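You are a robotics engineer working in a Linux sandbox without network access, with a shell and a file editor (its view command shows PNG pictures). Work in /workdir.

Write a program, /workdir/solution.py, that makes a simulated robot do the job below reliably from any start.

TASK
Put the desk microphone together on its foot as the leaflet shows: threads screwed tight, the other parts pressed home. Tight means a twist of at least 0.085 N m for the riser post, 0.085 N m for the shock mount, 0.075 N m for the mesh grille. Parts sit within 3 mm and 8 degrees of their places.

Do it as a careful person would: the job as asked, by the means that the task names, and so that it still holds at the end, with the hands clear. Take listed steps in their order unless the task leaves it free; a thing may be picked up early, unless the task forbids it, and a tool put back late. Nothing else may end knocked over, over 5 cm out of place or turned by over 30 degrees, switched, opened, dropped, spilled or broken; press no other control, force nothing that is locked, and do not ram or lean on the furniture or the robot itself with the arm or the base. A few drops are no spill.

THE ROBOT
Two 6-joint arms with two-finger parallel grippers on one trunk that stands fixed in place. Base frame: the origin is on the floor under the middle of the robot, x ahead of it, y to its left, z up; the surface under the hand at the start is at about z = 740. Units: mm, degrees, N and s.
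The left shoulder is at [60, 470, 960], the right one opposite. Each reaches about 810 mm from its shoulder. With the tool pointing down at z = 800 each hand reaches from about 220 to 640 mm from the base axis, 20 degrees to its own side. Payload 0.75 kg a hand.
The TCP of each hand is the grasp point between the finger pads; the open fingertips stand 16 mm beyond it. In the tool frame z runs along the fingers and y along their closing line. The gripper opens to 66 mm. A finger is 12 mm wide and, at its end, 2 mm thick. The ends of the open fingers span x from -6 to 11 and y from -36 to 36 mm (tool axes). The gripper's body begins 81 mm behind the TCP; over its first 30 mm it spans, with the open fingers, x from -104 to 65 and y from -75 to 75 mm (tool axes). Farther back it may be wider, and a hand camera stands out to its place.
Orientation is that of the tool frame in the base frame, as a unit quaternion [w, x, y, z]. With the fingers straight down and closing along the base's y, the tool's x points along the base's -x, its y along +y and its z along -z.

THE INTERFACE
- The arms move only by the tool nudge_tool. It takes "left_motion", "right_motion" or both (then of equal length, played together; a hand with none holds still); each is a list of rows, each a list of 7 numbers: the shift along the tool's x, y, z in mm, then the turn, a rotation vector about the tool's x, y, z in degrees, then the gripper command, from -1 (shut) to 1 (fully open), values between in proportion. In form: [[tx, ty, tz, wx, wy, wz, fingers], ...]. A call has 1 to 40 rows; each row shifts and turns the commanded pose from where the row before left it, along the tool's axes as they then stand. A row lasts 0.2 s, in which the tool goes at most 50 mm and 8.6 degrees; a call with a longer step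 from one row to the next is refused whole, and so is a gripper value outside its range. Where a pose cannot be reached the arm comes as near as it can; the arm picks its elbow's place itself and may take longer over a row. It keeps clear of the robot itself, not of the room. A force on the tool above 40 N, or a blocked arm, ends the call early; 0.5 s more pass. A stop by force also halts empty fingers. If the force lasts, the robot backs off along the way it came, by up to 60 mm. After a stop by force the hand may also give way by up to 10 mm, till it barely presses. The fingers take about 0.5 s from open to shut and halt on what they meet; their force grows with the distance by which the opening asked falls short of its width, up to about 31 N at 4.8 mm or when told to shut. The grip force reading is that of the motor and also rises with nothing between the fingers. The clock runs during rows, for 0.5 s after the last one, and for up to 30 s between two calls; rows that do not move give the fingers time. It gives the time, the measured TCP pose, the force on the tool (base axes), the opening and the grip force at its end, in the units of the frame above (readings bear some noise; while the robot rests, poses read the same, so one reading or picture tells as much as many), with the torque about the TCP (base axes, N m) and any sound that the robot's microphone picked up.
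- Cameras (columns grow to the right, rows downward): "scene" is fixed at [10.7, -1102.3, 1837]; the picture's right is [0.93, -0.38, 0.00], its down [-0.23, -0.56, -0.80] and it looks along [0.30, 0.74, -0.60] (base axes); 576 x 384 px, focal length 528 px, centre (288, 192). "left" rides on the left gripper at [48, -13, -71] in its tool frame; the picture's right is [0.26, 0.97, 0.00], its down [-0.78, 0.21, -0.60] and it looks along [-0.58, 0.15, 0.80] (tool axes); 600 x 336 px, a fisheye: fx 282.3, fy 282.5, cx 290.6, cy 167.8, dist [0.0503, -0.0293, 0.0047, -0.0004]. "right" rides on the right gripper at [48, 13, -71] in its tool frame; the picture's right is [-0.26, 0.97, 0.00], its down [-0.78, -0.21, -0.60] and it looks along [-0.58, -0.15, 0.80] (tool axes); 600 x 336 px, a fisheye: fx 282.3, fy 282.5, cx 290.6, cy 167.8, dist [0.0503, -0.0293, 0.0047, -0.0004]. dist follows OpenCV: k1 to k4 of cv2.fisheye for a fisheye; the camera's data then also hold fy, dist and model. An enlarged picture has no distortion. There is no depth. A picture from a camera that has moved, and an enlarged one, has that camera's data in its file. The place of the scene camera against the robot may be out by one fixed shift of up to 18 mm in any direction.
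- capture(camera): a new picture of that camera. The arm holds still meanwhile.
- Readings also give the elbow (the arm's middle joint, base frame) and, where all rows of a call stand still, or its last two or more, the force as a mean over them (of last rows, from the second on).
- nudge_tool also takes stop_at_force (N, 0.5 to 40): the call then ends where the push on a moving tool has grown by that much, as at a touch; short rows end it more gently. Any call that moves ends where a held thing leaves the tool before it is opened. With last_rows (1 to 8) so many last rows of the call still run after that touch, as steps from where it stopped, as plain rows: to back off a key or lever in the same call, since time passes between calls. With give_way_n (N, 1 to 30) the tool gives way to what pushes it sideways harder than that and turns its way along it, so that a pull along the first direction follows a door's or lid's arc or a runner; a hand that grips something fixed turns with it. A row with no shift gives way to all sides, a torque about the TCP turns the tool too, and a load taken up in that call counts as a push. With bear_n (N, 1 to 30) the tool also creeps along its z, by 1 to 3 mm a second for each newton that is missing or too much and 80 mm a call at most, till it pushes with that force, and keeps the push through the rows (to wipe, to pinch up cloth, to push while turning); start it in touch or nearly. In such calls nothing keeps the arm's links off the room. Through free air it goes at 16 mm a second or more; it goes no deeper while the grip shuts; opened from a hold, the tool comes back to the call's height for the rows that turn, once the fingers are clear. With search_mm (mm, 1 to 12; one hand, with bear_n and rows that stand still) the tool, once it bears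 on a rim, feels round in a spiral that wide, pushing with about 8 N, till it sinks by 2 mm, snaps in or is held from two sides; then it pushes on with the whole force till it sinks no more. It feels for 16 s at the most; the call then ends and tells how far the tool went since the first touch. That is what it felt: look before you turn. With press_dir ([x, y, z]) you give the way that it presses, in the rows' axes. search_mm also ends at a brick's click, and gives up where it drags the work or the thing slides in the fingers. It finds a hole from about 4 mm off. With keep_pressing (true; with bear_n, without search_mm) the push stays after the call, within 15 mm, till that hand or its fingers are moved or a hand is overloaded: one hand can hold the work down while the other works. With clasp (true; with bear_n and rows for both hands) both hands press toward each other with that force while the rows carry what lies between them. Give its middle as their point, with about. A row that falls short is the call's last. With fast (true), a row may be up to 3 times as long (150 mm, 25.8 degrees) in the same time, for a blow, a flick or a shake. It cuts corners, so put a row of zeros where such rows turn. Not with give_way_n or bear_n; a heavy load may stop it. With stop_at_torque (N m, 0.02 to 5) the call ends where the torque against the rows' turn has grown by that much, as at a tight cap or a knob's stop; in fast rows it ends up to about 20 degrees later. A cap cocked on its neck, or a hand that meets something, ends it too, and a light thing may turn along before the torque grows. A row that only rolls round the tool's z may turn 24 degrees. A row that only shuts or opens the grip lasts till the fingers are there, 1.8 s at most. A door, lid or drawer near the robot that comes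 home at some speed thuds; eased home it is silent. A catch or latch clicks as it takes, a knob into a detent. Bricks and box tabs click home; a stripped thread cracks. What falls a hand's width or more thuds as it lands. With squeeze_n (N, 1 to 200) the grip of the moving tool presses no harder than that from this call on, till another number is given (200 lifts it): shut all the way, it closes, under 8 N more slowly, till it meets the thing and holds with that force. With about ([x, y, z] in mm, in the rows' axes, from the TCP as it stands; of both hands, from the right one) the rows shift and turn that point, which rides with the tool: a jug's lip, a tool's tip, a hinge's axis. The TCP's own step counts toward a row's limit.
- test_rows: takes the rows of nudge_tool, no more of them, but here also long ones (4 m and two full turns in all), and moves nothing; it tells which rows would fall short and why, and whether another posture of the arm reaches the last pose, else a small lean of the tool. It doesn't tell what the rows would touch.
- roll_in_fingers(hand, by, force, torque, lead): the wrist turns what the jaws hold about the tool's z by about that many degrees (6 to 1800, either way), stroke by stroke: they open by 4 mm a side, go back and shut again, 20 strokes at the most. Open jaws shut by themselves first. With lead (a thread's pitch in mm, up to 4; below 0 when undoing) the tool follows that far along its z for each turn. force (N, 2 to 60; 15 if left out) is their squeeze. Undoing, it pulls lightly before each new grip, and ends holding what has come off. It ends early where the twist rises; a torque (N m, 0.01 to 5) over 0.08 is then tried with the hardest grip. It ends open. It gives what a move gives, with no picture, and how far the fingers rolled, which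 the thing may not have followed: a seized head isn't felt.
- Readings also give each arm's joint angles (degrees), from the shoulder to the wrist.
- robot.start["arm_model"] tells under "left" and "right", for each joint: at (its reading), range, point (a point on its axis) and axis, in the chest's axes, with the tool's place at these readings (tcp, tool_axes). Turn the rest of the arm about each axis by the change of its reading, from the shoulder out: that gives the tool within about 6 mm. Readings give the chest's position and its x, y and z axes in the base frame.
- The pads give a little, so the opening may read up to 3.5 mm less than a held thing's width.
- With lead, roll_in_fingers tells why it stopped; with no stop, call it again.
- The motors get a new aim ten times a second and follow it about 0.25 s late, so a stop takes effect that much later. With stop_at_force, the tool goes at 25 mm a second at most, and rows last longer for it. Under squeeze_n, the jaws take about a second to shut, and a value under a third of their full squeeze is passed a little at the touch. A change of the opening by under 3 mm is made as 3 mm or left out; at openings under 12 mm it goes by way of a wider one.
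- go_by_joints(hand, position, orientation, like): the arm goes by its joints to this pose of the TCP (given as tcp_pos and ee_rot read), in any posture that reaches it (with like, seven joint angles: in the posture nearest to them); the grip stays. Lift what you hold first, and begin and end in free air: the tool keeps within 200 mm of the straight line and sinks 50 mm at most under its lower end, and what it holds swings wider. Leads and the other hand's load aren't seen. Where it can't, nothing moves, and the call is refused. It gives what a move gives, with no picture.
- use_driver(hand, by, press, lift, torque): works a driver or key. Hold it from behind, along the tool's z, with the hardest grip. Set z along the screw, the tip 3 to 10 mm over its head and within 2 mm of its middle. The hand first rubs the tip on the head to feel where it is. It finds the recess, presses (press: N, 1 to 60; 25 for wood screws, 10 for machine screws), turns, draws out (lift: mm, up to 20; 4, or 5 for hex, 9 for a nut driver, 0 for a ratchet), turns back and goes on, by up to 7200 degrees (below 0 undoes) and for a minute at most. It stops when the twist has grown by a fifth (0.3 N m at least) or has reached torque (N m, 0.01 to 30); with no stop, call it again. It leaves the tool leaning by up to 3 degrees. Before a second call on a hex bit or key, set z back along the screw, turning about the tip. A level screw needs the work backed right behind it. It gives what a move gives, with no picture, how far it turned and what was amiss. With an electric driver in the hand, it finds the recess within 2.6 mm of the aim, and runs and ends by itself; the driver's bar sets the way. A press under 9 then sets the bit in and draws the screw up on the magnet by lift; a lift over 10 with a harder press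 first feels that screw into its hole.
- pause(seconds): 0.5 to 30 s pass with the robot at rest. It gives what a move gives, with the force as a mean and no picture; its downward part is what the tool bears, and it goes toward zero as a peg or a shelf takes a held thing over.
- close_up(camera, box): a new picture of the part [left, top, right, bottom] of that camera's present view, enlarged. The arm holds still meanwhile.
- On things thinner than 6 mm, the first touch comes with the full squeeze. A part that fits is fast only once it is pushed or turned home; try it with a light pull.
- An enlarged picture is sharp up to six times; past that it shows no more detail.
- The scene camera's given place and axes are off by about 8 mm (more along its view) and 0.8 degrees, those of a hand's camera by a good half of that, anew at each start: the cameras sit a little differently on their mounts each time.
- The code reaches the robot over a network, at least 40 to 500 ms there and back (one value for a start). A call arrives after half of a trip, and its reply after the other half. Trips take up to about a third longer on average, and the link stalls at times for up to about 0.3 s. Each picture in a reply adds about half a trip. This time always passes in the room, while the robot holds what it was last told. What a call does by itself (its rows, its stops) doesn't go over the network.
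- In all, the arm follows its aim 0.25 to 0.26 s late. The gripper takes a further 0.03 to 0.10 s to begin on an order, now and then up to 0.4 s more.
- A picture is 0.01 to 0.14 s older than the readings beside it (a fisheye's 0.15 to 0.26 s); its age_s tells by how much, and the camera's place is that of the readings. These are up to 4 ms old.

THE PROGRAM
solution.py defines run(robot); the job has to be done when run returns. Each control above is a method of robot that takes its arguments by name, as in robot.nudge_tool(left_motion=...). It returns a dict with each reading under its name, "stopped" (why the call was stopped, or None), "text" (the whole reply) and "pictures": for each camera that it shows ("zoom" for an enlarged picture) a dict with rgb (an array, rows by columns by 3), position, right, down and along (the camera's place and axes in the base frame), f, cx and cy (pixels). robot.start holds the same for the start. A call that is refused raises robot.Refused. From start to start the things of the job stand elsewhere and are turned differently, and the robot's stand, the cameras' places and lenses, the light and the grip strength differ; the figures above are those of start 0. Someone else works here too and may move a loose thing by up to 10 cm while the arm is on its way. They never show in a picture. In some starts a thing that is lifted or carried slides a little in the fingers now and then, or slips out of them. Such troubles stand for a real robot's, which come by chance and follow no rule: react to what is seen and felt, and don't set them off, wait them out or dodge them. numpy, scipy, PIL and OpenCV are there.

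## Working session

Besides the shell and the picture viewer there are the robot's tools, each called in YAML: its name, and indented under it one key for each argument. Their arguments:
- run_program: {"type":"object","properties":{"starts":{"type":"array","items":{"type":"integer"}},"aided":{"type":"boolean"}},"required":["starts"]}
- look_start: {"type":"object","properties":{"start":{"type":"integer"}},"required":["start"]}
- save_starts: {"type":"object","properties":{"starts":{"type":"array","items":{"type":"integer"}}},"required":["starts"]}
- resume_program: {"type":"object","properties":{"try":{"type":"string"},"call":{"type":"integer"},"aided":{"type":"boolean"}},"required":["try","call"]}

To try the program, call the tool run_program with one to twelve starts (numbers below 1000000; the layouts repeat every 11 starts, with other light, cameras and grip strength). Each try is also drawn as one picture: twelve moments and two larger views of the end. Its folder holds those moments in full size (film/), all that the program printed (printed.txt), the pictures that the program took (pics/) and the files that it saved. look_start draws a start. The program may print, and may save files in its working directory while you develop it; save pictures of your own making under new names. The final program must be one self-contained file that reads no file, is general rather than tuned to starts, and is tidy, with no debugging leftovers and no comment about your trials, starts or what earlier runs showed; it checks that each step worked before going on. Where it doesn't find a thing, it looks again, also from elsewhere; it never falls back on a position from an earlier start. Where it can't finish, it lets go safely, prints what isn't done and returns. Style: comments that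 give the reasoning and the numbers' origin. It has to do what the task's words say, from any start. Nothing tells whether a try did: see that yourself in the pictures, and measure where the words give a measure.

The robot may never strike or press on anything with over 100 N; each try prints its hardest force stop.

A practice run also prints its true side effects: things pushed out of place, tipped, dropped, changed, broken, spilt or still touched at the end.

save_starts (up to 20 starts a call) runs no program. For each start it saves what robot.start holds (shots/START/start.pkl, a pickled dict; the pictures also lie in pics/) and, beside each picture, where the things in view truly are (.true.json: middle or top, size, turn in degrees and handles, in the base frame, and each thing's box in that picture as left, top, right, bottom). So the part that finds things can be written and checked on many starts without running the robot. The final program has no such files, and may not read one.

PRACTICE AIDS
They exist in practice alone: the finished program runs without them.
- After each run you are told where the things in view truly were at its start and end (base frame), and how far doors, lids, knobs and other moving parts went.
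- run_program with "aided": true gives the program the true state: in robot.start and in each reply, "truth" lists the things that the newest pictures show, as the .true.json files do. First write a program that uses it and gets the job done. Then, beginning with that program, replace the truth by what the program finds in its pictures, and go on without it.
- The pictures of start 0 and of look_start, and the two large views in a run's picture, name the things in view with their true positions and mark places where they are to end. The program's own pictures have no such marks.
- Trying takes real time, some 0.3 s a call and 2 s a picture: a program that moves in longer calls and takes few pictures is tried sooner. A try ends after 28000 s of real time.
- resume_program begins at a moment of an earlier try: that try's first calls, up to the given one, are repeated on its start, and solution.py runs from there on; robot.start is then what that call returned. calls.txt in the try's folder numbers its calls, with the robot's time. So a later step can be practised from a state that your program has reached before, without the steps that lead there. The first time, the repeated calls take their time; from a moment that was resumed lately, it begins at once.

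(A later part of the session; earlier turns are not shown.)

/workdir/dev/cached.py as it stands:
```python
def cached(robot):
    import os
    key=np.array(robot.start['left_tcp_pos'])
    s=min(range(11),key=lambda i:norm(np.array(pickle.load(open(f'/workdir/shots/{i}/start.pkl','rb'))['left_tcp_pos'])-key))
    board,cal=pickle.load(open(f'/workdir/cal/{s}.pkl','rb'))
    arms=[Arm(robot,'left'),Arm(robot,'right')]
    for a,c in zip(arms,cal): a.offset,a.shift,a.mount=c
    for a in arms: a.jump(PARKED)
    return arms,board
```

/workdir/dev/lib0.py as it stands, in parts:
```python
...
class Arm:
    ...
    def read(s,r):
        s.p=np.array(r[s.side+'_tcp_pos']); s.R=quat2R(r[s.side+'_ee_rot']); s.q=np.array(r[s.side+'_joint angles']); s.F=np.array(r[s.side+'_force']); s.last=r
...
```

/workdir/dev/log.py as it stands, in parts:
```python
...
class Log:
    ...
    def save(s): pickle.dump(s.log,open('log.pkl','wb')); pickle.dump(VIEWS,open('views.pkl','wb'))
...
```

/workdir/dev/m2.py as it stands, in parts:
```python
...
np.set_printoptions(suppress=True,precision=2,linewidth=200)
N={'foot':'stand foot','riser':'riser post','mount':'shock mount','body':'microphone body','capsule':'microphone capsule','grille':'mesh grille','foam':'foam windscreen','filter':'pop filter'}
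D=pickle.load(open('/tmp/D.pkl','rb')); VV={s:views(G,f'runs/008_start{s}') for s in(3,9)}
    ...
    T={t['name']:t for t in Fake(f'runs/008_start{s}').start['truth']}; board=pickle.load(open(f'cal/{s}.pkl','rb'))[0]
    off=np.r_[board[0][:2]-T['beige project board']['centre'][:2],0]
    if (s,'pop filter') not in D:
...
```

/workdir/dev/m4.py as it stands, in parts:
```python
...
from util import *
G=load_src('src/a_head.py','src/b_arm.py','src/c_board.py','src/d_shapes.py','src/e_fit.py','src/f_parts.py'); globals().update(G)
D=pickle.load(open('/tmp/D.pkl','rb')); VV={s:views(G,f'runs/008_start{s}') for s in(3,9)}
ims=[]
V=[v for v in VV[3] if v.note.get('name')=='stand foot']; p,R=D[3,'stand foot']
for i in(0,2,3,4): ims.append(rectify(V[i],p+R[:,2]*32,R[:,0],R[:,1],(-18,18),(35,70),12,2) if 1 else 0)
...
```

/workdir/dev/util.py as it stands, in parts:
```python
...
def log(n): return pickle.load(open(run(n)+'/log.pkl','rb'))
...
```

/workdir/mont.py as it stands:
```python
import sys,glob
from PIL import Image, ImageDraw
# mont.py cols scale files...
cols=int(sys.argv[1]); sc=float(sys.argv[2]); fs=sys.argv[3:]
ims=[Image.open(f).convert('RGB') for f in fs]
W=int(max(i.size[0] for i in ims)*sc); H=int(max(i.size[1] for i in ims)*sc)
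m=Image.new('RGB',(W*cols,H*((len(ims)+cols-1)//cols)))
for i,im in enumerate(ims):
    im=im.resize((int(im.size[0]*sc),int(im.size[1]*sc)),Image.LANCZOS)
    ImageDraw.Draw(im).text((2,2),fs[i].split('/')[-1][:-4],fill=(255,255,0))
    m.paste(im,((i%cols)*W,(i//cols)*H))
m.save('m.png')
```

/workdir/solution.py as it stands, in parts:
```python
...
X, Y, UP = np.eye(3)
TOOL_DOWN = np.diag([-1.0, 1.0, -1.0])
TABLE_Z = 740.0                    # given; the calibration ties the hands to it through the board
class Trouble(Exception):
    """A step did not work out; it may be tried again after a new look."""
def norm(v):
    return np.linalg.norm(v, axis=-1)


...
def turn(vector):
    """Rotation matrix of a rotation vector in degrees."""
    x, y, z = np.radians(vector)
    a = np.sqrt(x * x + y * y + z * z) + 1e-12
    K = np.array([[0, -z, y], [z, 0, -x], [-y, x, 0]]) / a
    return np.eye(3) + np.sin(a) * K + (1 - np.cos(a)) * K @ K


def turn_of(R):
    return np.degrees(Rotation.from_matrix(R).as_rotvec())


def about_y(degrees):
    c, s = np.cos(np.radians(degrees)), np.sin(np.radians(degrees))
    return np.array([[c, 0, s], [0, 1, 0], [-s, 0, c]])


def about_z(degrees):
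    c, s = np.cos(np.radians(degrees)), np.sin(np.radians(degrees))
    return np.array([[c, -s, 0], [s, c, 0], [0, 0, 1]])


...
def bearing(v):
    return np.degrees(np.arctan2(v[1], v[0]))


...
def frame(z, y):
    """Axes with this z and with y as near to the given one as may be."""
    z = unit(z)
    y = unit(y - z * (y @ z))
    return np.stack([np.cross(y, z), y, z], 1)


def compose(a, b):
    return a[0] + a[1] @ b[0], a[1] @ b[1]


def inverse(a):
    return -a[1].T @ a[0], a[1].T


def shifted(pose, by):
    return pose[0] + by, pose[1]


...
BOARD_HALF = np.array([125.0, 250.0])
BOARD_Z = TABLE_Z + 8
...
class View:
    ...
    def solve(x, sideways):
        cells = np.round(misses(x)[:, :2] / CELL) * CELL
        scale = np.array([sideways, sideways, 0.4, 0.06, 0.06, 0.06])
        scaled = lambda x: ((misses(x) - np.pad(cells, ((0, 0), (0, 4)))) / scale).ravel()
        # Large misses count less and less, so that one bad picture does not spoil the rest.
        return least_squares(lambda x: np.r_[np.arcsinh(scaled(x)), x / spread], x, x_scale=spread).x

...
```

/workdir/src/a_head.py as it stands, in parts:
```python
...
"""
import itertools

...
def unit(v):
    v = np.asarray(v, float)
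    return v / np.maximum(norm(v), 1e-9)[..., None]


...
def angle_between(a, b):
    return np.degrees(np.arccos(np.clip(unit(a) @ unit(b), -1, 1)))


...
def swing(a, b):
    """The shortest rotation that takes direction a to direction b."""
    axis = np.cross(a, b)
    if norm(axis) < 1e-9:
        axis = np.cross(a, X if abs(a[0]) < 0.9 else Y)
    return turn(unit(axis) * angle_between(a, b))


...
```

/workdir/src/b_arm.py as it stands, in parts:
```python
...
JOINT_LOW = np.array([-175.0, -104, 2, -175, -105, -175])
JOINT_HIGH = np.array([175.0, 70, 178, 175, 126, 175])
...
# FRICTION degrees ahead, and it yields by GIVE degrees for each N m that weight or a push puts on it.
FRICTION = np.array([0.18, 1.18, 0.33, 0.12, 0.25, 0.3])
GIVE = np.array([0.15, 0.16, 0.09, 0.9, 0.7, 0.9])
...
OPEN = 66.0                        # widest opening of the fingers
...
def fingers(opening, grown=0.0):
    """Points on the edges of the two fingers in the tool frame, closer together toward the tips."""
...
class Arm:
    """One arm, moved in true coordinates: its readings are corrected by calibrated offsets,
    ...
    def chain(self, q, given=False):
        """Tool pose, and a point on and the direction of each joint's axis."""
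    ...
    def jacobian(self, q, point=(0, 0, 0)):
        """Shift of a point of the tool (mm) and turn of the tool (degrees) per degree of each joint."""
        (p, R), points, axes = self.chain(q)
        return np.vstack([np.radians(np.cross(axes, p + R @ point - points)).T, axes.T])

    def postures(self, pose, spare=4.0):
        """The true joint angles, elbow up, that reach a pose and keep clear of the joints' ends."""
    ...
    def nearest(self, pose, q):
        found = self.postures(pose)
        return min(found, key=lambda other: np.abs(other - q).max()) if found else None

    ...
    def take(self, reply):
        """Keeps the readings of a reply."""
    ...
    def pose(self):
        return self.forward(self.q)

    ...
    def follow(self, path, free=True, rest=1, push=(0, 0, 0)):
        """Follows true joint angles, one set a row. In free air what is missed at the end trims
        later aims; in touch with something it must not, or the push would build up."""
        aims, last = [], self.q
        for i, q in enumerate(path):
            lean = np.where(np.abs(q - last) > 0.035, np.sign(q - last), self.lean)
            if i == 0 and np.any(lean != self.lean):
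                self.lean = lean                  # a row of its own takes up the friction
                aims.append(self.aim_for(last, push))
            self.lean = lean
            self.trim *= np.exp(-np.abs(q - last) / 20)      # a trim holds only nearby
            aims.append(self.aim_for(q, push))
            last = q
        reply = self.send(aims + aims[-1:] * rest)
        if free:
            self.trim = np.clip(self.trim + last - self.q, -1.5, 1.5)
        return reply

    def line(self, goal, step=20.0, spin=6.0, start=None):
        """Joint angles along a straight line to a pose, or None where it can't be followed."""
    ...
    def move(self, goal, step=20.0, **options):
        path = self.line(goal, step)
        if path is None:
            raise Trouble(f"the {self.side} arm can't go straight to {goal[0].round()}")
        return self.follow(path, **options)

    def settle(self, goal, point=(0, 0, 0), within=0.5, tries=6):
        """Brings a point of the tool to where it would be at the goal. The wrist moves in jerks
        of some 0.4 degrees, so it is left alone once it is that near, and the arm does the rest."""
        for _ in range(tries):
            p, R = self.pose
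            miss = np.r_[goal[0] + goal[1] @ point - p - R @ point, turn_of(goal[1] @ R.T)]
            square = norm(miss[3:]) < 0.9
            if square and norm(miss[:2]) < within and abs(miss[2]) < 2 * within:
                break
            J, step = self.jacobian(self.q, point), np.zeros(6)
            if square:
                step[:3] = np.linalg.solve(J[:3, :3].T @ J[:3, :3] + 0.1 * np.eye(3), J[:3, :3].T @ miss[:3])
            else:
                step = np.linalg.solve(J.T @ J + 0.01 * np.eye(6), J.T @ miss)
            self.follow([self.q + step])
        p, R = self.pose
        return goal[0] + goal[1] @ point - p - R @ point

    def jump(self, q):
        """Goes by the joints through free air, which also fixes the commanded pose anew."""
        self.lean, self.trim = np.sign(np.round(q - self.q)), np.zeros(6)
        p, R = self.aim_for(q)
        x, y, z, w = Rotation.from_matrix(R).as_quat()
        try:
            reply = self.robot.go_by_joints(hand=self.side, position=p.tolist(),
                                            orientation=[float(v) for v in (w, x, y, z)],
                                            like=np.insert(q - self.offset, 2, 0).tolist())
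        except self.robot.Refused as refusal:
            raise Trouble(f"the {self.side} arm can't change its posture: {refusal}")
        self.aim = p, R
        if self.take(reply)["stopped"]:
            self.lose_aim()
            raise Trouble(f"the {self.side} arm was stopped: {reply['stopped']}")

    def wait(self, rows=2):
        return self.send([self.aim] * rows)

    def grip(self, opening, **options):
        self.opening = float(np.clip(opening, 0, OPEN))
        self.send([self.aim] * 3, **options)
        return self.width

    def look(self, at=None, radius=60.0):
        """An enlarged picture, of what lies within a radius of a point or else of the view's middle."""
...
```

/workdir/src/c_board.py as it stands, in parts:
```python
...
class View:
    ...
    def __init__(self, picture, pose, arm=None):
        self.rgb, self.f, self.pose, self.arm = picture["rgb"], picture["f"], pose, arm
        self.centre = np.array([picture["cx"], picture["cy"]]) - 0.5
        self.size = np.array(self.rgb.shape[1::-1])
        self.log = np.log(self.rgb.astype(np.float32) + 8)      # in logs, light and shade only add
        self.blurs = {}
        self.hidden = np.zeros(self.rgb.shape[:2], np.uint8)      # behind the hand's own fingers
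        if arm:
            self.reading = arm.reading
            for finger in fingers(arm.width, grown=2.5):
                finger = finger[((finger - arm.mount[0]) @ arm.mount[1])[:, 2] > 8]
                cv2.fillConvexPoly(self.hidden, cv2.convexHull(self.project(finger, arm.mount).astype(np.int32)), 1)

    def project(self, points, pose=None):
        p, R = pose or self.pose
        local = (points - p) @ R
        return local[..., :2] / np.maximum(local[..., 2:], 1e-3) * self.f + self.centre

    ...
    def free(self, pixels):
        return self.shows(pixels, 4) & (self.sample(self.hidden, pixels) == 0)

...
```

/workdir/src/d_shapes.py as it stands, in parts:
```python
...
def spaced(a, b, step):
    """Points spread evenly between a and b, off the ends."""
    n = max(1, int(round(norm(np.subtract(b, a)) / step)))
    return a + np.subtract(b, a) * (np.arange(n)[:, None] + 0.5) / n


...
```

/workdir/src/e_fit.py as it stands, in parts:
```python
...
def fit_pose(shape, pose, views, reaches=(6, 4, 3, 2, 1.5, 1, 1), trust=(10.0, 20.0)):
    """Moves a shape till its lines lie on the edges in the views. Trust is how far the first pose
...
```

View /workdir/m.png

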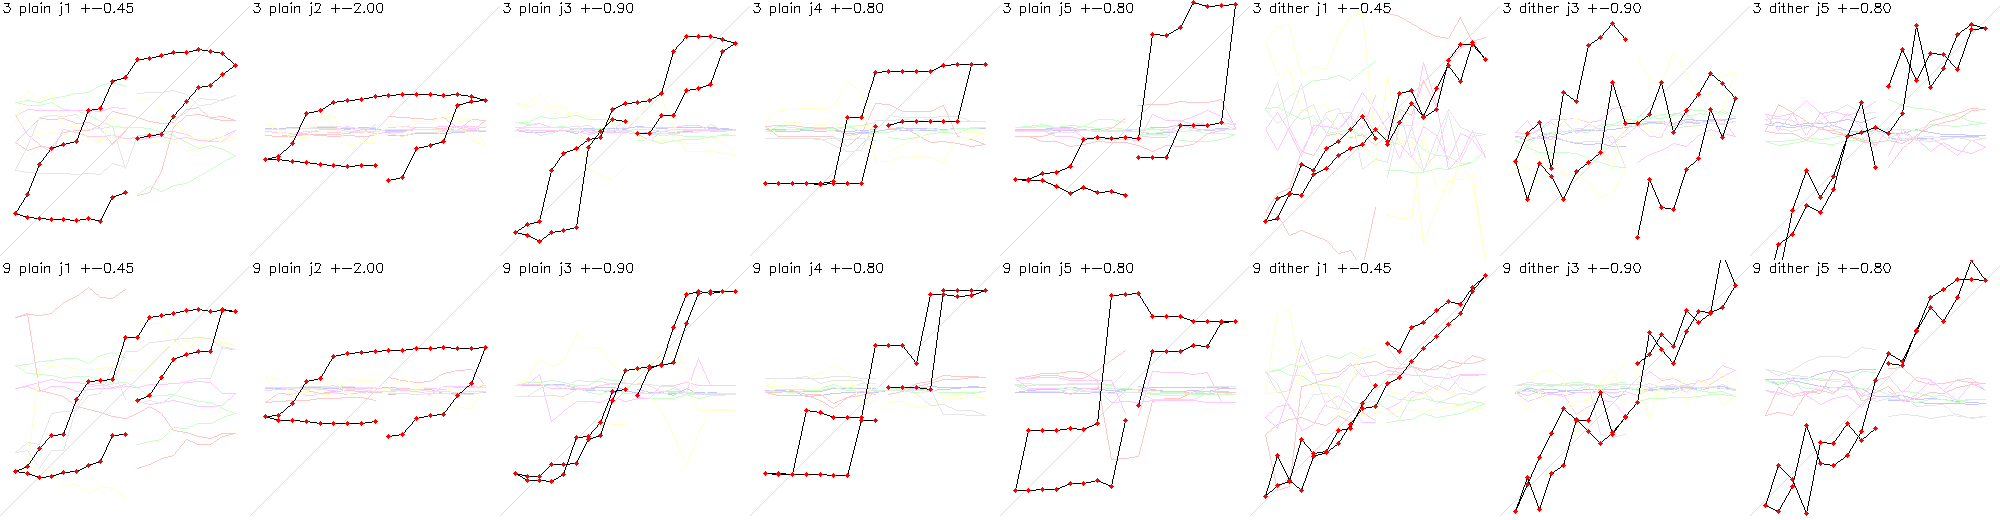

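```bash
cd /workdir; python3 - <<'E'
s=open('src/b_arm.py').read()
s=s.replace("FRICTION = np.array([0.18, 1.18, 0.33, 0.12, 0.25, 0.3])","FRICTION = np.array([0.17, 1.12, 0.22, 0.12, 0.2, 0.25])")
s=s.replace("self.trim = np.clip(self.trim + last - self.q, -1.5, 1.5)","self.trim = np.clip(self.trim + 0.6 * (last - self.q), -1.5, 1.5)      # the rest is chance")
a=s.index("    def settle("); b=s.index("    def jump(")
s=s[:a]+'''    def settle(self, goal, point=(0, 0, 0), within=1.0, tries=8):
        """Brings a point of the tool to where it would be at the goal, level more exactly than in
        height. Elbow and wrist move in jerks of 1 to 3 mm, so it takes some tries to land near."""
        wanted = self.nearest(goal, self.q)
        for _ in range(tries):
            p, R = self.pose
            miss = goal[0] + goal[1] @ point - p - R @ point
            if wanted is None or norm(miss[:2]) < within and abs(miss[2]) < 2 * within and norm(turn_of(goal[1] @ R.T)) < 1.5:
                break
            step = wanted - self.q
            step[np.abs(step) < [0, 0.15, 0, 0.5, 0.5, 0.7]] = 0      # near enough, if the others make up for it
            J = self.jacobian(self.q, point)[:2]
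            step[[0, 2]] += np.linalg.solve(J[:, [0, 2]].T @ J[:, [0, 2]] + np.eye(2), J[:, [0, 2]].T @ (miss[:2] - J @ step))
            self.follow([self.q + step])
        p, R = self.pose
        return goal[0] + goal[1] @ point - p - R @ point

'''+s[b:]
open('src/b_arm.py','w').write(s)
E
cat > src/h_plan.py <<'E'
# ---------------------------------------------------------------------------------------------
# Room to move, and grasps
# ---------------------------------------------------------------------------------------------

# The hand behind the fingers as balls (x, y, z, radius) in the tool frame, from side views of it:
# the rail, the wrist, and the block on its back. The camera's ball is added for each hand.
HAND_BALLS = np.array([(x, y, -94, 15) for x in (-12, 16) for y in range(-62, 63, 31)]
                      + [(0, 0, -130, 36), (0, 0, -165, 36), (0, 0, -200, 38), (-50, 0, -118, 20), (-88, 0, -116, 33)], float)
# What stands on the board, in its frame: two pegs and a ring, and the pop filter's two rests.
FIXTURES = [Box((x - a, y - b, 0), (x + a, y + b, h), "wood")
            for x, y, a, b, h in [(-55, 112, 4, 4, 8), (-40, 185, 4, 4, 8), (25, 105, 10, 10, 13), (78, -57, 12, 10, 10), (78, -185, 12, 10, 13)]]
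LEAFLET = BOARD_HALF[0] + 45       # it leans back from at least this far behind the board's middle
PAD = np.array([3.0, 0, 0])        # the pads' middle line lies beside the TCP

# Where each part is held: heights on it, its width there, and whether it is round there.
HOLDS = {"riser": ((27, 20), 20, True), "mount": ((32,), 58, True), "body": ((45, 35), 38, True),
         "capsule": ((20,), 26, True), "grille": ((25,), 40, True), "foam": ((28,), 54, True),
         "filter": ((38,), 15, False)}


class Bench:
    """What stands where, and how much room that leaves."""

    def __init__(self, board):
        self.board = board
        self.poses = {}

    def on_board(self, points):
        return (points - self.board[0]) @ self.board[1]

    def ground(self, points):
        return np.where(np.all(np.abs(self.on_board(points)[..., :2]) < BOARD_HALF, -1), BOARD_Z, TABLE_Z)

    def distance(self, points, but=()):
        """How far points are from the nearest thing."""
        local = self.on_board(points)
        found = [points[:, 2] - self.ground(points), np.maximum(LEAFLET - local[:, 0], points[:, 2] - 1020)]
        found += [fixture.distance(local) for fixture in FIXTURES]
        for name, (p, R) in self.poses.items():
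            shape = SHAPES[name]
            if name not in but and norm(points - p - R @ shape.middle).min() < shape.radius + 80:
                found.append(shape.distance((points - p) @ R))
        return np.min(found, 0)

    def room(self, arm, q, opening, held=None, but=()):
        """The least gap round the fingers and what they hold, (name, pose in the tool frame), and
        round the rest of the arm, which is modelled more coarsely and has to keep 6 mm more."""
        (p, R), joints, _ = arm.chain(q)
        small = np.vstack(fingers(opening))
        if held:
            shape = SHAPES[held[0]]
            small = np.vstack([small, shape.points[::len(shape.points) // 150] @ held[1][1].T + held[1][0]])
        balls = np.vstack([HAND_BALLS, [54, 15 * arm.sign, -79, 14]])
        points = np.vstack([np.vstack([small, balls[:, :3]]) @ R.T + p, spaced(joints[2], joints[3], 50)])
        radii = np.r_[np.zeros(len(small)), balls[:, 3] + 6, np.full(6, 46.0)]
        return (self.distance(points, but) - radii).min()

    def route(self, arm, goal, held=None):
        """Postures that lead to a goal with 25 mm of room, or near its ends as much as they have.
        Where the direct way is blocked, the arm is raised at the shoulder."""
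        room = lambda q: self.room(arm, q, arm.width, held)
        share = np.linspace(0, 1, 25)[1:-1]
        for first, second in ((0, 0), (12, 12), (25, 25), (40, 40)):
            stops = [arm.q] + [q - lift * np.eye(6)[1] for q, lift in ((arm.q, first), (goal, second)) if lift] + [goal]
            stops = [np.clip(q, JOINT_LOW + arm.offset + 3, JOINT_HIGH + arm.offset - 3) for q in stops]
            if all(min(room(a + k * (b - a)) for k in share) > min(room(a) - 2, room(b) - 2, 25) for a, b in zip(stops, stops[1:])):
                return stops[1:]
        raise Trouble(f"no free way for the {arm.side} arm")

    def travel(self, arm, goal, held=None):
        for stop in self.route(arm, goal, held):
            start = arm.q
            legs = int(np.abs((stop - start) / [50, 50, 60, 100, 90, 130]).max()) + 1      # the robot refuses wide swings
            for k in np.arange(1, legs + 1) / legs:
                arm.jump(start + k * (stop - start))


def awkwardness(arm, q):
    """A cost of a posture: a stretched elbow and a straight or twisted wrist make it less exact."""
    return max(0, 40 - q[2]) / 12 + max(0, 25 - abs(q[4])) / 8 + (abs(q[3]) / 90) ** 2 + (abs(q[5]) / 170) ** 4


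def best_posture(arm, pose):
    return min(arm.postures(pose, spare=8), key=lambda q: awkwardness(arm, q), default=None)


def grasp(name, slant, side, flip, height, depth):
    """The tool's pose in a part's frame. The tool comes slanted from the part's top toward one of
    its sides; the part's axis passes the pads at a depth beyond the TCP."""
    R = about_z(side) @ about_y(slant) @ TOOL_DOWN @ about_z(180 * flip)
    return height * UP - R @ (PAD * (slant != 0) + depth * UP), R
E
cat > dev/e7.py <<'E'
TN={'foot':'stand foot','riser':'riser post','mount':'shock mount','body':'microphone body','capsule':'microphone capsule','grille':'mesh grille','foam':'foam windscreen','filter':'pop filter'}
LOGF=open('dbg.txt','w')
def say(*a): print(*a,file=LOGF,flush=True)
def tr(robot,n): t=robot.truth[TN[n]]; return t['centre'],t['yaw'],t['tilt']
def guess(robot,board,n):
    t=robot.truth[TN[n]]; off=np.r_[board[0][:2]-robot.truth['beige project board']['centre'][:2],0]
    R=about_z(t['yaw']+(180 if n=='foot' else 0))
    if t['tilt']>45: R=R@turn([-90,0,0])
    return np.array(t['centre'])+off-R@SHAPES[n].middle,R
def above(a,B,at,h=70,rolls=(0,90),lean=0):
    for r in rolls:
        for ln in(lean,15,30,45):
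            R=about_z(bearing(at-a.shoulder))@about_y(-ln)@about_z(r)@TOOL_DOWN; q=best_posture(a,(at-R[:,2]*h,R))
            if q is not None: yield q; break
def measure(a,B,n,rolls=(-70,70),h=75,yaws=(0,)):
    sh=SHAPES[n]; p,R=B.poses[n]; at=p+R@sh.middle; V=[]
    for q in above(a,B,at,h+(30 if n=='foot' else 0),rolls): B.travel(a,q); a.wait(1); V.append(a.look(at,sh.radius+15))
    B.poses[n],s=max((fit_pose(sh,(at-about_z(y)@R@sh.middle,about_z(y)@R),V) for y in yaws),key=lambda r:r[1]); say('measure',n,B.poses[n][0],B.poses[n][1][:,2],round(s,2)); return V
def pick(a,B,n,slants):
    hs,w,_=HOLDS[n]; op=min(OPEN,w+18); best=None
    for sl in slants:
      for side in range(0,360,15):
        for flip in(0,1):
          for d in(5,8,11):
            g=compose(B.poses[n],grasp(n,sl,side,flip,hs[0],d))
            if g[1][2,2]>-0.5: continue
            q=best_posture(a,g)
            if q is None or best_posture(a,shifted(g,-g[1][:,2]*55)) is None: continue
            r=B.room(a,q,op,but=(n,))
            if r<1: continue
            c=awkwardness(a,q)+sl/15-min(r,5)/2+d/5+3*abs(g[1][2,1])
            if best is None or c<best[0]: best=c,g,q,(sl,side,flip,d,r)
    say('pick',n,best and best[2:]); g=best[1]; pre=shifted(g,-g[1][:,2]*55)
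    B.travel(a,a.nearest(pre,best[2])); a.grip(op); a.move(shifted(g,-g[1][:,2]*22),step=10); say('settle',a.settle(shifted(g,-g[1][:,2]*22))); a.move(g,step=6); say('at',g[0]-a.pose[0],a.force)
    say('width',a.grip(0),a.force); held=compose(inverse(a.pose),B.poses.pop(n))
    a.move(shifted(g,[0,0,50]),step=10,free=False); return inhand(a,n,held)
def inhand(a,n,held):
    sh=SHAPES[n]; P=compose(a.pose,held); a.wait(1); v=a.look(P[0]+P[1]@sh.middle,sh.radius+10)
    P,s=fit_pose(sh,compose(a.pose,held),[v],(4,3,2,1.5,1,1),(2,5)); h2=compose(inverse(a.pose),P); say('inhand',held[0],held[1][:,2],'->',h2[0],h2[1][:,2],round(s,2),a.width); return h2
def upright(a,B,n,held,spot,h=45):
    best=None
    for y in range(0,360,15):
        g=compose((spot,about_z(y)),inverse(held)); q=best_posture(a,shifted(g,[0,0,h]))
        if q is None or best_posture(a,g) is None: continue
        r=B.room(a,a.nearest(g,q),OPEN*0+HOLDS[n][1]+10); c=awkwardness(a,q)-min(r,10)+abs(q[5])/100
        if best is None or c<best[0]: best=c,g,q,r
    say('upright',best[2:]); return best[1],best[2]
def stand(a,B,n,held,spot):
    g,q=upright(a,B,n,held,spot); B.travel(a,q,(n,held)); a.move(shifted(g,[0,0,8]),step=8); a.settle(shifted(g,[0,0,8]),held[0],2); a.move(shifted(g,[0,0,-1]),step=3,free=False); say('down',g[0]-a.pose[0],a.force)
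    B.poses[n]=compose(a.pose,held); a.grip(min(OPEN,HOLDS[n][1]+16)); a.move(shifted(g,-g[1][:,2]*50+[0,0,10]),step=10)
def rep(a,r,ref):
    a.take(r); say('  >',r['text'][:420].split('\n')[0] if 0 else [l for l in r['text'].split('\n') if not l.startswith(('left_','right_','chest','time','truth'))][:3],r['stopped'],'pos',a.pose[0]+a.pose[1]@ref[1]-ref[0],'F',a.force,'w',a.width)
def present(a,B,n,held,seat,entry):
    g,q=upright(a,B,n,held,seat+entry*UP,30); B.travel(a,q,(n,held)); a.move(shifted(g,[0,0,4]),step=6); say('hover',a.settle(shifted(g,[0,0,4]),held[0]))
    a.look(seat+entry*UP,40); return g
def bear(a,ref,rows=3,**kw):
    r=a.robot.nudge_tool(**{a.side+'_motion':[[0,0,0,0,0,0,2*a.opening/OPEN-1]]*rows},**kw); rep(a,r,ref); return r
def state_save(robot,tag,**kw): pickle.dump((len(robot.log)-1,kw),open(f'state_{tag}.pkl','wb')); say('STATE',tag,len(robot.log)-1)
def run(robot):
    robot=Log(robot)
    try:
        arms,board=cached(robot); L,Rr=arms; B=Bench(board)
        for n in TN: B.poses[n]=guess(robot,board,n)
        measure(L,B,'riser',yaws=(0,90,180,270))
        held=pick(L,B,'riser',(45,50,55,60)); stand(L,B,'riser',held,np.array([300,230,740.])); measure(L,B,'riser'); say(tr(robot,'riser'))
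        measure(L,B,'foot'); seat=B.poses['foot'][0]+[0,0,16]
        held=pick(L,B,'riser',(0,)); g=present(L,B,'riser',held,seat,12); ref=(seat,held[0])
        L.move(shifted(g,[0,0,0.5]),step=2,free=False); say('near',L.pose[0]+L.pose[1]@held[0]-seat,L.force)
        bear(L,ref,bear_n=8,search_mm=4); L.look(seat+20*UP,40); say(tr(robot,'riser'))
        for k in range(4):
            r=robot.roll_in_fingers(hand='left',by=1800,force=15,torque=0.12,lead=1.6); rep(L,r,ref); L.look(seat+20*UP,40); say(tr(robot,'riser'))
            if r['stopped'] or 'twist' in r['text']: break
    except Exception: traceback.print_exc(file=LOGF)
    finally: robot.save()
E
cat > build.sh <<'E'
#!/bin/bash
# build.sh dev-files...
cd /workdir; for f in src/*.py "$@"; do cat $f; echo; echo; done > solution.py; python3 -m py_compile solution.py
E
chmod +x build.sh; ./build.sh dev/log.py dev/cached.py dev/e7.py
```

```text
(no output)
```

run_program:
  starts: [3]
  aided: true

```text
start 3: the program ran to its end; ended at 11 s after 10 calls; force stops 0; side effects: none; picture: runs/010_start3/film.png
truly, at the start (base frame, mm): stand foot middle [426.0, 118.0, 764.0], turned -172.0 degrees; riser post middle [512.0, 345.0, 758.0], turned -1.0 degrees; shock mount middle [397.0, 320.0, 767.0], turned 151.0 degrees; microphone body middle [619.0, 302.0, 767.0], turned 151.0 degrees; microphone capsule middle [503.0, 244.0, 763.0], turned 85.0 degrees; mesh grille middle [334.0, 19.0, 760.0], turned -156.0 degrees; foam windscreen middle [505.0, -43.0, 778.0], turned 19.0 degrees; pop filter middle [591.0, 7.0, 765.0], turned -1.0 degrees; beige project board middle [515.0, 126.0, 750.0], turned -91.0 degrees
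truly, at the end (base frame, mm): stand foot middle [426.0, 118.0, 764.0], turned -172.0 degrees; riser post middle [512.0, 345.0, 758.0], turned -1.0 degrees; shock mount middle [397.0, 320.0, 767.0], turned 151.0 degrees; microphone body middle [619.0, 302.0, 767.0], turned 151.0 degrees; microphone capsule middle [503.0, 244.0, 763.0], turned 85.0 degrees; mesh grille middle [334.0, 19.0, 760.0], turned -156.0 degrees; foam windscreen middle [505.0, -43.0, 778.0], turned 19.0 degrees; pop filter middle [591.0, 7.0, 765.0], turned -1.0 degrees; beige project board middle [515.0, 126.0, 750.0], turned -91.0 degrees; microphone leaflet middle [792.0, 208.0, 873.0], turned -85.0 degrees
```

```bash
cd /workdir; cat runs/010*/dbg.txt
```

```text
measure riser [479.05 347.52 758.26] [ 1.   -0.01 -0.02] 0.38
pick riser None
Traceback (most recent call last):
  File "solution.py", line 1031, in run
    held=pick(L,B,'riser',(45,50,55,60)); stand(L,B,'riser',held,np.array([300,230,740.])); measure(L,B,'riser'); say(tr(robot,'riser'))
  File "solution.py", line 999, in pick
    say('pick',n,best and best[2:]); g=best[1]; pre=shifted(g,-g[1][:,2]*55)
                                       ~~~~^^^
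TypeError: 'NoneType' object is not subscriptable
```

```bash
cd /workdir; python3 - <<'E'
s=open('src/h_plan.py').read()
s=s[:s.index('def awkwardness')]
s+='''def awkwardness(q):
    """A cost of a posture: a stretched elbow and a straight or twisted wrist make it less exact."""
    return max(0, 40 - q[2]) / 12 + max(0, 25 - abs(q[4])) / 8 + (q[3] / 90) ** 2 + (q[5] / 170) ** 4 + (q[5] / 200) ** 2


def best_posture(arm, pose):
    return min(arm.postures(pose, spare=8), key=awkwardness, default=None)


def backed(pose, by):
    """The pose drawn back along its own z."""
    return shifted(pose, -by * pose[1][:, 2])


def hold_pose(slant, side, flip, height, depth):
    """The tool's pose in a part's frame. The tool comes slanted from the part's top toward one of
    its sides; the part's axis passes the pads at a depth beyond the TCP."""
    R = about_z(side) @ about_y(slant) @ TOOL_DOWN @ about_z(180 * flip)
    return height * UP - R @ (PAD * (slant != 0) + depth * UP), R


def opening_for(name):
    return min(OPEN, HOLDS[name][1] + 16)


APPROACH = 60.0                    # how far back along the tool a grasp or a release begins and ends
Plan = collections.namedtuple("Plan", "cost arm pose q")


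def grasps(bench, arm, name, slants):
    """Ways to take a part where it lies, the best first."""
    heights, _, is_round = HOLDS[name]
    found = []
    for slant, side, flip in itertools.product(slants, range(0, 360, 12) if is_round else (90, 270), (0, 1)):
        pose = compose(bench.poses[name], hold_pose(slant, side, flip, heights[0], 8))
        q = best_posture(arm, pose) if pose[1][2, 2] < -0.45 else None
        if q is not None:
            # A closing line that isn't level makes one finger touch first and roll the part.
            found.append((awkwardness(q) + 6 * abs(pose[1][2, 1]) + 2 * (1 + pose[1][2, 2]), slant, side, flip))
    for cost, slant, side, flip in sorted(found):
        for height, depth in itertools.product(heights, (5, 8, 11)):
            pose = compose(bench.poses[name], hold_pose(slant, side, flip, height, depth))
            q = best_posture(arm, pose)
            if q is None or bench.room(arm, q, opening_for(name), but=[name]) < 2:
                continue
            path = arm.line(backed(pose, APPROACH), step=12, start=q)
            if path and all(bench.room(arm, other, opening_for(name)) > 1.5 for other in [q] + path):
                yield Plan(cost, arm, pose, q)
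                break


def free_spots(bench, arm, radius, but=()):
    """Places on the table before the board with room round them, the best for this arm first."""
    near_edge = bench.board[0][0] - BOARD_HALF[0]
    # The table reaches 265 mm from the board toward the robot; 60 mm of that stay free.
    spots = np.array([[x, y, TABLE_Z] for x in np.arange(near_edge - 205 + radius, near_edge - 15 - radius, 15)
                      for y in range(-300, 301, 15)])
    room = np.min([SHAPES[name].distance((spots + 12 * UP - p) @ R) for name, (p, R) in bench.poses.items() if name not in but], 0)
    reach = norm((spots - arm.shoulder)[:, :2])
    cost = np.abs(reach - 400) / 100 + np.maximum(0, 130 - room) / 25 + np.abs(spots[:, 0] - near_edge + 100) / 80
    return [spots[i] for i in np.argsort(cost) if room[i] > radius + 20 and 280 < reach[i] < 540]


def placings(bench, arm, name, held, poses):
    """Ways to put a held part into one of some poses, each with a cost of its own; the best first."""
    found = []
    for cost, pose in poses:
        pose = compose(pose, inverse(held))
        q = best_posture(arm, pose)
        if q is not None:
            found.append(Plan(cost + awkwardness(q), arm, pose, q))
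    for plan in sorted(found, key=lambda plan: plan.cost):
        paths = [arm.line(end, start=plan.q) for end in (shifted(plan.pose, 40 * UP), backed(plan.pose, APPROACH))]
        if all(paths) and all(bench.room(arm, q, opening_for(name), but=[name]) > 1 for q in [plan.q, *paths[0], *paths[1]]):
            yield plan


def standing(spot):
    return [(0, (spot, about_z(yaw))) for yaw in range(0, 360, 15)]


def lying(arm, name, held, spot):
    """Poses on its side with the tool as upright as may be, the better the more its top then points
    to the arm: that is where the hand has to come from to stand it up."""
    shape = SHAPES[name]
    below = held[1][2] * [1, 1, 0]
    flat = frame(X, UP) @ frame(UP, -below).T
    low = ((shape.points - shape.middle) @ flat.T)[:, 2].min()
    poses = [about_z(yaw) @ flat for yaw in range(0, 360, 15)]
    toward = (arm.shoulder - spot) * [1, 1, 0]
    return [(angle_between(R[:, 2], toward) / 30, (spot - low * UP - R @ shape.middle, R))
            for R in poses if angle_between(R[:, 2], toward) < 100]


def viewpoints(bench, arm, at, distance, held=None):
    """Postures from which the hand's camera sees a point, with the way it looks; the best first."""
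    # The point is put toward the picture's top, clear of the fingers and of what they hold.
    sight = arm.mount[1] @ unit([0, -0.52 if held else -0.3, 1])
    found = []
    for tilt, side, roll in itertools.product((15, 35, 50, 62), range(0, 360, 30), (-60, 0, 60)):
        look = about_z(side) @ about_y(tilt) @ -UP
        R = about_z(bearing(at - arm.shoulder) + roll) @ TOOL_DOWN
        R = swing(R @ sight, look) @ R
        q = best_posture(arm, (at - look * distance - R @ arm.mount[0], R))
        if q is not None:
            found.append((awkwardness(q) + abs(tilt - 32) / 25 + np.abs(q - arm.q).max() / 150, q, look))
    for _, q, look in sorted(found, key=lambda item: item[0]):
        if bench.room(arm, q, max(arm.width, arm.opening), held) > 20:
            yield q, look
'''
open('src/h_plan.py','w').write(s)
s=open('src/a_head.py').read()
s=s.replace('import itertools','import collections\nimport itertools'); open('src/a_head.py','w').write(s)
s=open('src/c_board.py').read()
s=s.replace('''                cv2.fillConvexPoly(self.hidden, cv2.convexHull(self.project(finger, arm.mount).astype(np.int32)), 1)
''','''                self.hide(self.project(finger, arm.mount))

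    def hide(self, pixels):
        cv2.fillConvexPoly(self.hidden, cv2.convexHull(np.clip(pixels, -2e4, 2e4).astype(np.int32)), 1)
''')
open('src/c_board.py','w').write(s)
E
cat > dev/e7.py <<'E'
TN={'foot':'stand foot','riser':'riser post','mount':'shock mount','body':'microphone body','capsule':'microphone capsule','grille':'mesh grille','foam':'foam windscreen','filter':'pop filter'}
LOGF=open('dbg.txt','w')
def say(*a): print(*a,file=LOGF,flush=True)
def tr(robot,n): t=robot.truth[TN[n]]; return t['centre'],t['yaw'],t['tilt']
def guess(robot,board,n):
    t=robot.truth[TN[n]]; off=np.r_[board[0][:2]-robot.truth['beige project board']['centre'][:2],0]
    R=about_z(t['yaw']+(180 if n=='foot' else 0))
    if t['tilt']>45: R=R@turn([90,0,0])
    return np.array(t['centre'])+off-R@SHAPES[n].middle,R
def measure(a,B,n,yaws=(0,),held=None,d=165):
    sh=SHAPES[n]; p,R=B.poses[n]; at=p+R@sh.middle; V=[]; looks=[]
    for q,look in viewpoints(B,a,at,d+(30 if n=='foot' else 0),held):
        if any(angle_between(look,o)<45 for o in looks): continue
        looks.append(look); B.travel(a,q,held); a.wait(1); V.append(a.look(at,sh.radius+15))
        if len(V)==2: break
    B.poses[n],s=max((fit_pose(sh,(at-about_z(y)@R@sh.middle,about_z(y)@R),V) for y in yaws),key=lambda r:r[1]); say('measure',n,len(V),B.poses[n][0],B.poses[n][1][:,2],round(s,2)); return V
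def take(B,plan,n):
    a,g=plan.arm,plan.pose
    B.travel(a,a.nearest(backed(g,60),plan.q)); a.grip(opening_for(n)); a.move(backed(g,22),step=10); say('settle',a.settle(backed(g,22))); a.move(g,step=6); say('at',g[0]-a.pose[0],a.force)
    say('width',a.grip(0),a.force); held=compose(inverse(a.pose),B.poses.pop(n))
    a.move(shifted(g,[0,0,40]),step=10,free=False); return inhand(a,n,held)
def inhand(a,n,held):
    sh=SHAPES[n]; P=compose(a.pose,held); a.wait(1); v=a.look(P[0]+P[1]@sh.middle,sh.radius+10)
    P,s=fit_pose(sh,compose(a.pose,held),[v],(4,3,2,1.5,1,1),(2,5)); h2=compose(inverse(a.pose),P); say('inhand',held[0],held[1][:,2],'->',h2[0],h2[1][:,2],round(s,2),a.width); return h2
def put(B,plan,n,held):
    a,g=plan.arm,plan.pose
    B.travel(a,a.nearest(shifted(g,40*UP),plan.q),(n,held)); a.move(shifted(g,[0,0,8]),step=8); a.settle(shifted(g,[0,0,8]),held[0],2); a.move(shifted(g,[0,0,-1.5]),step=3,free=False); say('down',g[0]-a.pose[0],a.force)
    B.poses[n]=compose(a.pose,held); a.grip(opening_for(n)); a.move(backed(g,60),step=10)
def fetch(B,a,n,yaws=(0,)):
    for k in range(4):
        measure(a,B,n,yaws); yaws=(0,); t0=time.time()
        plan=next(grasps(B,a,n,[0]),None)
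        if plan: say('axial',plan.q); return take(B,plan,n)
        spots=free_spots(B,a,40,[n])[:1]
        for plan in grasps(B,a,n,[20,30,42,46,50,54,58,65]):
            h=compose(inverse(plan.pose),B.poses[n])
            if next(placings(B,a,n,h,standing(spots[0])),None): kind='stand'; break
        else: plan=next(grasps(B,a,n,range(60,140,10))); kind='lay'
        say(kind,plan.q,spots[0],round(time.time()-t0,1)); h=take(B,plan,n)
        plan=next(placings(B,a,n,h,standing(spots[0]) if kind=='stand' else lying(a,n,h,spots[0]))); put(B,plan,n,h); say(tr(a.robot,n))
def rep(a,r,ref):
    a.take(r); say('  >',[l for l in r['text'].split('\n') if not l.startswith(('left_','right_','chest','time','truth'))][:3],r['stopped'],'pos',a.pose[0]+a.pose[1]@ref[1]-ref[0],'F',a.force,'w',a.width)
def present(a,B,n,held,seat,entry):
    plan=next(placings(B,a,n,held,standing(seat+entry*UP))); g=plan.pose
    B.travel(a,a.nearest(shifted(g,40*UP),plan.q),(n,held)); a.move(shifted(g,[0,0,4]),step=6); say('hover',a.settle(shifted(g,[0,0,4]),held[0]),a.q)
    return g
def bear(a,ref,rows=3,**kw):
    r=a.robot.nudge_tool(**{a.side+'_motion':[[0,0,0,0,0,0,2*a.opening/OPEN-1]]*rows},**kw); rep(a,r,ref); return r
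def state_save(robot,tag,arms,B,**kw):
    pickle.dump(([{k:v for k,v in a.__dict__.items() if k!='robot'} for a in arms],B.board,B.poses,robot.truth,{k:v for k,v in robot.start.items()},kw),open(f'state_{tag}.pkl','wb')); say('STATE',tag,len(robot.log)-1)
def state_load(robot,f):
    A,board,poses,truth,start,kw=pickle.load(open(f,'rb')); robot.start=start; robot.truth={**truth,**robot.truth}; arms=[]
    for d in A: a=Arm.__new__(Arm); a.__dict__.update(d); a.robot=robot; arms.append(a)
    B=Bench(board); B.poses=poses; return arms,B,kw
def watch(B,o,at,d=190):
    for q,look in viewpoints(B,o,at,d):
        if look[2]>-0.5 and look@unit((at-o.shoulder)*[1,1,0])>0.7: B.travel(o,q); return
    say('no watch')
E
cat > dev/x.py <<'E'
def run(robot):
    robot=Log(robot)
    try:
        arms,board=cached(robot); L,Rr=arms; B=Bench(board)
        for n in TN: B.poses[n]=guess(robot,board,n)
        measure(L,B,'foot'); seat=B.poses['foot'][0]+[0,0,16]
        held=fetch(B,L,'riser',(0,90,180,270)); g=present(L,B,'riser',held,seat,12); ref=(seat,held[0])
        watch(B,Rr,seat+15*UP,230); Rr.wait(1); Rr.look(seat+15*UP,35)
        state_save(robot,'hover',arms,B,held=held,g=g,seat=seat)
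        L.move(shifted(g,[0,0,0.5]),step=2,free=False); say('near',L.pose[0]+L.pose[1]@held[0]-seat,L.force)
        bear(L,ref,bear_n=8,search_mm=4); Rr.look(seat+15*UP,35); say(tr(robot,'riser'))
        for k in range(3):
            r=robot.roll_in_fingers(hand='left',by=1800,force=15,torque=0.12,lead=1.6); rep(L,r,ref); Rr.look(seat+15*UP,35); say(tr(robot,'riser'))
            if r['stopped']: break
    except Exception: traceback.print_exc(file=LOGF)
    finally: robot.save()
E
./build.sh dev/log.py dev/cached.py dev/e7.py dev/x.py
```

```text
(no output)
```

run_program:
  starts: [3]
  aided: true

```text
start 3: the program ran to its end; ended at 57 s after 49 calls; force stops 0; side effects: none; picture: runs/011_start3/film.png
truly, at the start (base frame, mm): stand foot middle [426.0, 118.0, 764.0], turned -172.0 degrees; riser post middle [512.0, 345.0, 758.0], turned -1.0 degrees; shock mount middle [397.0, 320.0, 767.0], turned 151.0 degrees; microphone body middle [619.0, 302.0, 767.0], turned 151.0 degrees; microphone capsule middle [503.0, 244.0, 763.0], turned 85.0 degrees; mesh grille middle [334.0, 19.0, 760.0], turned -156.0 degrees; foam windscreen middle [505.0, -43.0, 778.0], turned 19.0 degrees; pop filter middle [591.0, 7.0, 765.0], turned -1.0 degrees; beige project board middle [515.0, 126.0, 750.0], turned -91.0 degrees
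truly, at the end (base frame, mm): stand foot middle [426.0, 118.0, 764.0], turned -172.0 degrees; riser post middle [226.0, 135.0, 750.0], turned 45.0 degrees; shock mount middle [397.0, 320.0, 767.0], turned 151.0 degrees; microphone body middle [617.0, 300.0, 767.0], turned -126.0 degrees; microphone capsule middle [503.0, 244.0, 763.0], turned 85.0 degrees; mesh grille middle [334.0, 19.0, 760.0], turned -156.0 degrees; foam windscreen middle [505.0, -43.0, 778.0], turned 19.0 degrees; pop filter middle [591.0, 7.0, 765.0], turned -1.0 degrees; beige project board middle [515.0, 126.0, 750.0], turned -91.0 degrees
```

```bash
cd /workdir; cat runs/011*/dbg.txt; python3 mont.py 6 0.5 $(ls runs/011*/pics/*zoom.png)
```

```text
measure foot 2 [420.87 119.01 747.16] [0.01 0.01 1.  ] 0.51
measure riser 2 [479.15 347.27 758.24] [ 1.   -0.01 -0.01] 0.51
lay [12.75 38.15 91.48  7.83 49.98  7.18] [220.22 135.   740.  ] 0.1
settle [-0.48 -0.22  0.46]
at [-0.35  0.29 -0.78] [2.1 0.  3.2]
width 18.9 [ 3.51 -0.06  5.15]
inhand [30.06  0.44 11.2 ] [-1.    0.01 -0.  ] -> [29.59 -0.75 12.81] [-1.    0.01 -0.01] 0.42 18.9
down [  0.6   -1.67 -34.92] [-1.3  2.1  3.3]
([226.0, 135.0, 750.0], 45.0, 90)
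measure riser 2 [234.67 119.1  782.99] [-0.69  0.73  0.01] 0.09
stand [ 75.31  19.6  144.31  41.29 -30.14 -15.75] [220.22 135.   740.  ] 0.1
Traceback (most recent call last):
  File "solution.py", line 321, in jump
    reply = self.robot.go_by_joints(hand=self.side, position=p.tolist(),
  File "solution.py", line 1042, in g
    r=f(**kw); s.log.append((n,kw,s.strip(r))); s.keep(r)
Refused: it found no way there; nothing moved

During handling of the above exception, another exception occurred:

Traceback (most recent call last):
  File "solution.py", line 1132, in run
    held=fetch(B,L,'riser',(0,90,180,270)); g=present(L,B,'riser',held,seat,12); ref=(seat,held[0])
  File "solution.py", line 1104, in fetch
    say(kind,plan.q,spots[0],round(time.time()-t0,1)); h=take(B,plan,n)
                                                         ~~~~^^^^^^^^^^
  File "solution.py", line 1084, in take
    B.travel(a,a.nearest(backed(g,60),plan.q)); a.grip(opening_for(n)); a.move(backed(g,22),step=10); say('settle',a.settle(backed(g,22))); a.move(g,step=6); say('at',g[0]-a.pose[0],a.force)
    ~~~~~~~~^^^^^^^^^^^^^^^^^^^^^^^^^^^^^^^^^^
  File "solution.py", line 910, in travel
    arm.jump(start + k * (stop - start))
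    ~~~~~~~~^^^^^^^^^^^^^^^^^^^^^^^^^^^^
  File "solution.py", line 325, in jump
    raise Trouble(f"the {self.side} arm can't change its posture: {refusal}")
<run_path>.Trouble: the left arm can't change its posture: it found no way there; nothing moved
```

View /workdir/m.png

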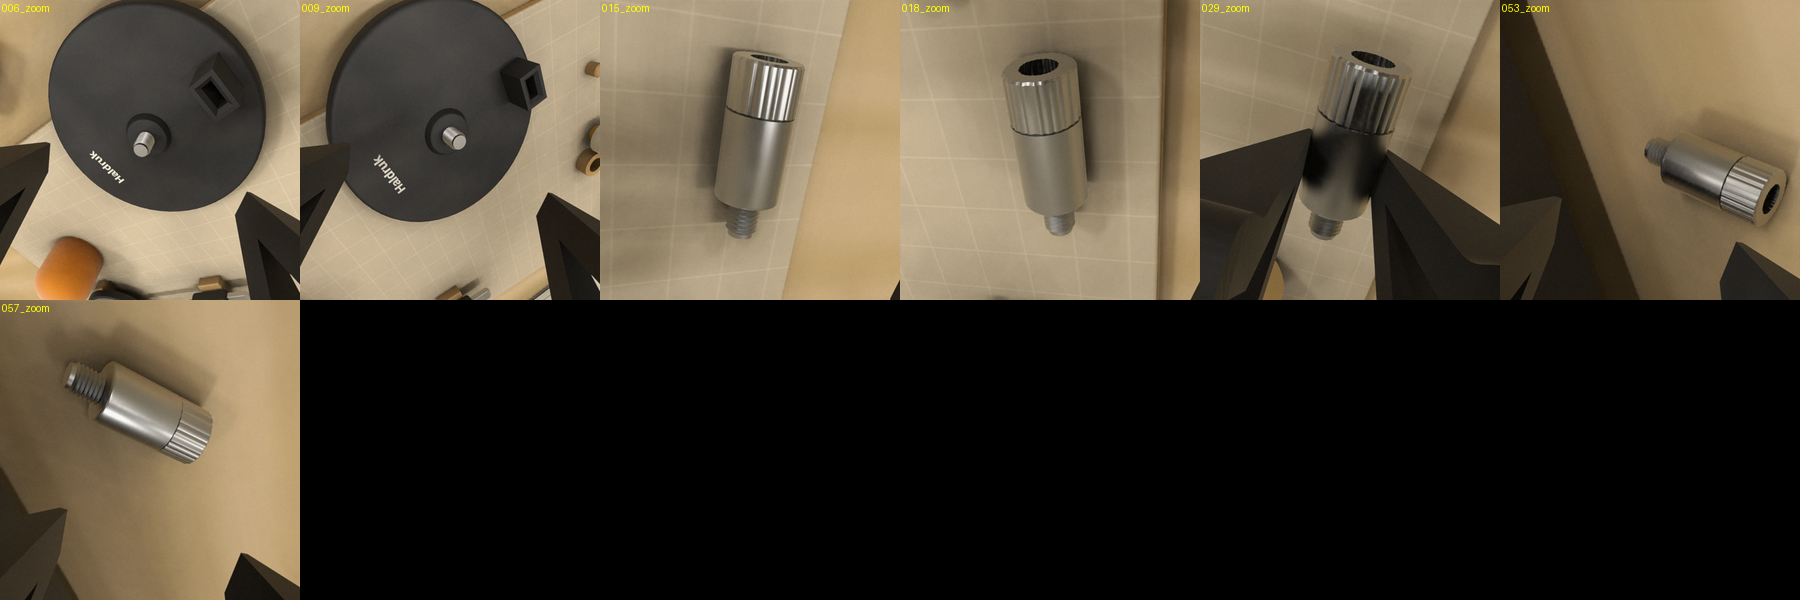

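```bash
cd /workdir; python3 - <<'E'
import sys; sys.path.insert(0,'dev')
from util import *
L=log(11)
for i,(n,kw,r) in enumerate(L):
    if 24<i<36: print(i,n,r.get('left_tcp_pos'),r.get('left_joint angles'),[l for l in r['text'].split('\n') if not l.startswith(('left_','right_','chest','time','truth'))][:3])
E
```

```text
25 close_up None None ['2.71 times; it has an f, cx and cy of its own']
26 go_by_joints [535.1, 336.2, 904.4] [14.1, 21.9, 0.0, 91.6, 5.1, 51.9, 7.8] []
27 go_by_joints [402.9, 177.5, 894.3] [40.3, 15.4, 0.0, 103.8, 0.6, 45.7, -75.8] []
28 go_by_joints [229.1, 104.7, 884.9] [66.1, 8.3, 0.0, 116.5, -2.9, 39.5, -160.3] []
29 go_by_joints [218.6, 126.9, 802.8] [66.1, 20.2, 0.0, 116.6, -2.8, 39.4, -160.4] []
30 nudge_tool [217.9, 128.2, 799.9] [66.1, 20.7, 0.0, 116.6, -2.7, 39.4, -160.5] ["left hand out of reach, approached as far as the arm can: row 2 (row 2: the arm would meet the robot's body; short by 5.0 mm and 0.0 degrees)", "left joints allow a turn about the tool's z of: [0.0, -90.0]"]
31 nudge_tool [217.8, 128.3, 799.8] [66.1, 20.7, 0.0, 116.7, -2.7, 39.4, -160.5] ["left hand out of reach, approached as far as the arm can: row 1 (row 1: the arm would meet the robot's body; short by 10.0 mm and 1.0 degrees)", "left joints allow a turn about the tool's z of: [0.0, -90.0]"]
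32 nudge_tool [217.9, 128.5, 799.3] [66.1, 20.7, 0.0, 116.7, -2.7, 39.3, -160.5] ["left joints allow a turn about the tool's z of: [0.0, -90.0]"]
33 nudge_tool [217.8, 128.6, 799.1] [66.1, 20.8, 0.0, 116.7, -2.7, 39.3, -160.5] ["left joints allow a turn about the tool's z of: [0.0, -90.0]"]
34 nudge_tool [217.8, 128.7, 799.0] [66.1, 20.8, 0.0, 116.7, -2.7, 39.3, -160.5] ["left joints allow a turn about the tool's z of: [0.0, -90.0]"]
35 nudge_tool [217.7, 128.8, 798.8] [66.1, 20.8, 0.0, 116.7, -2.7, 39.3, -160.5] ["left joints allow a turn about the tool's z of: [0.0, -90.0]"]
```

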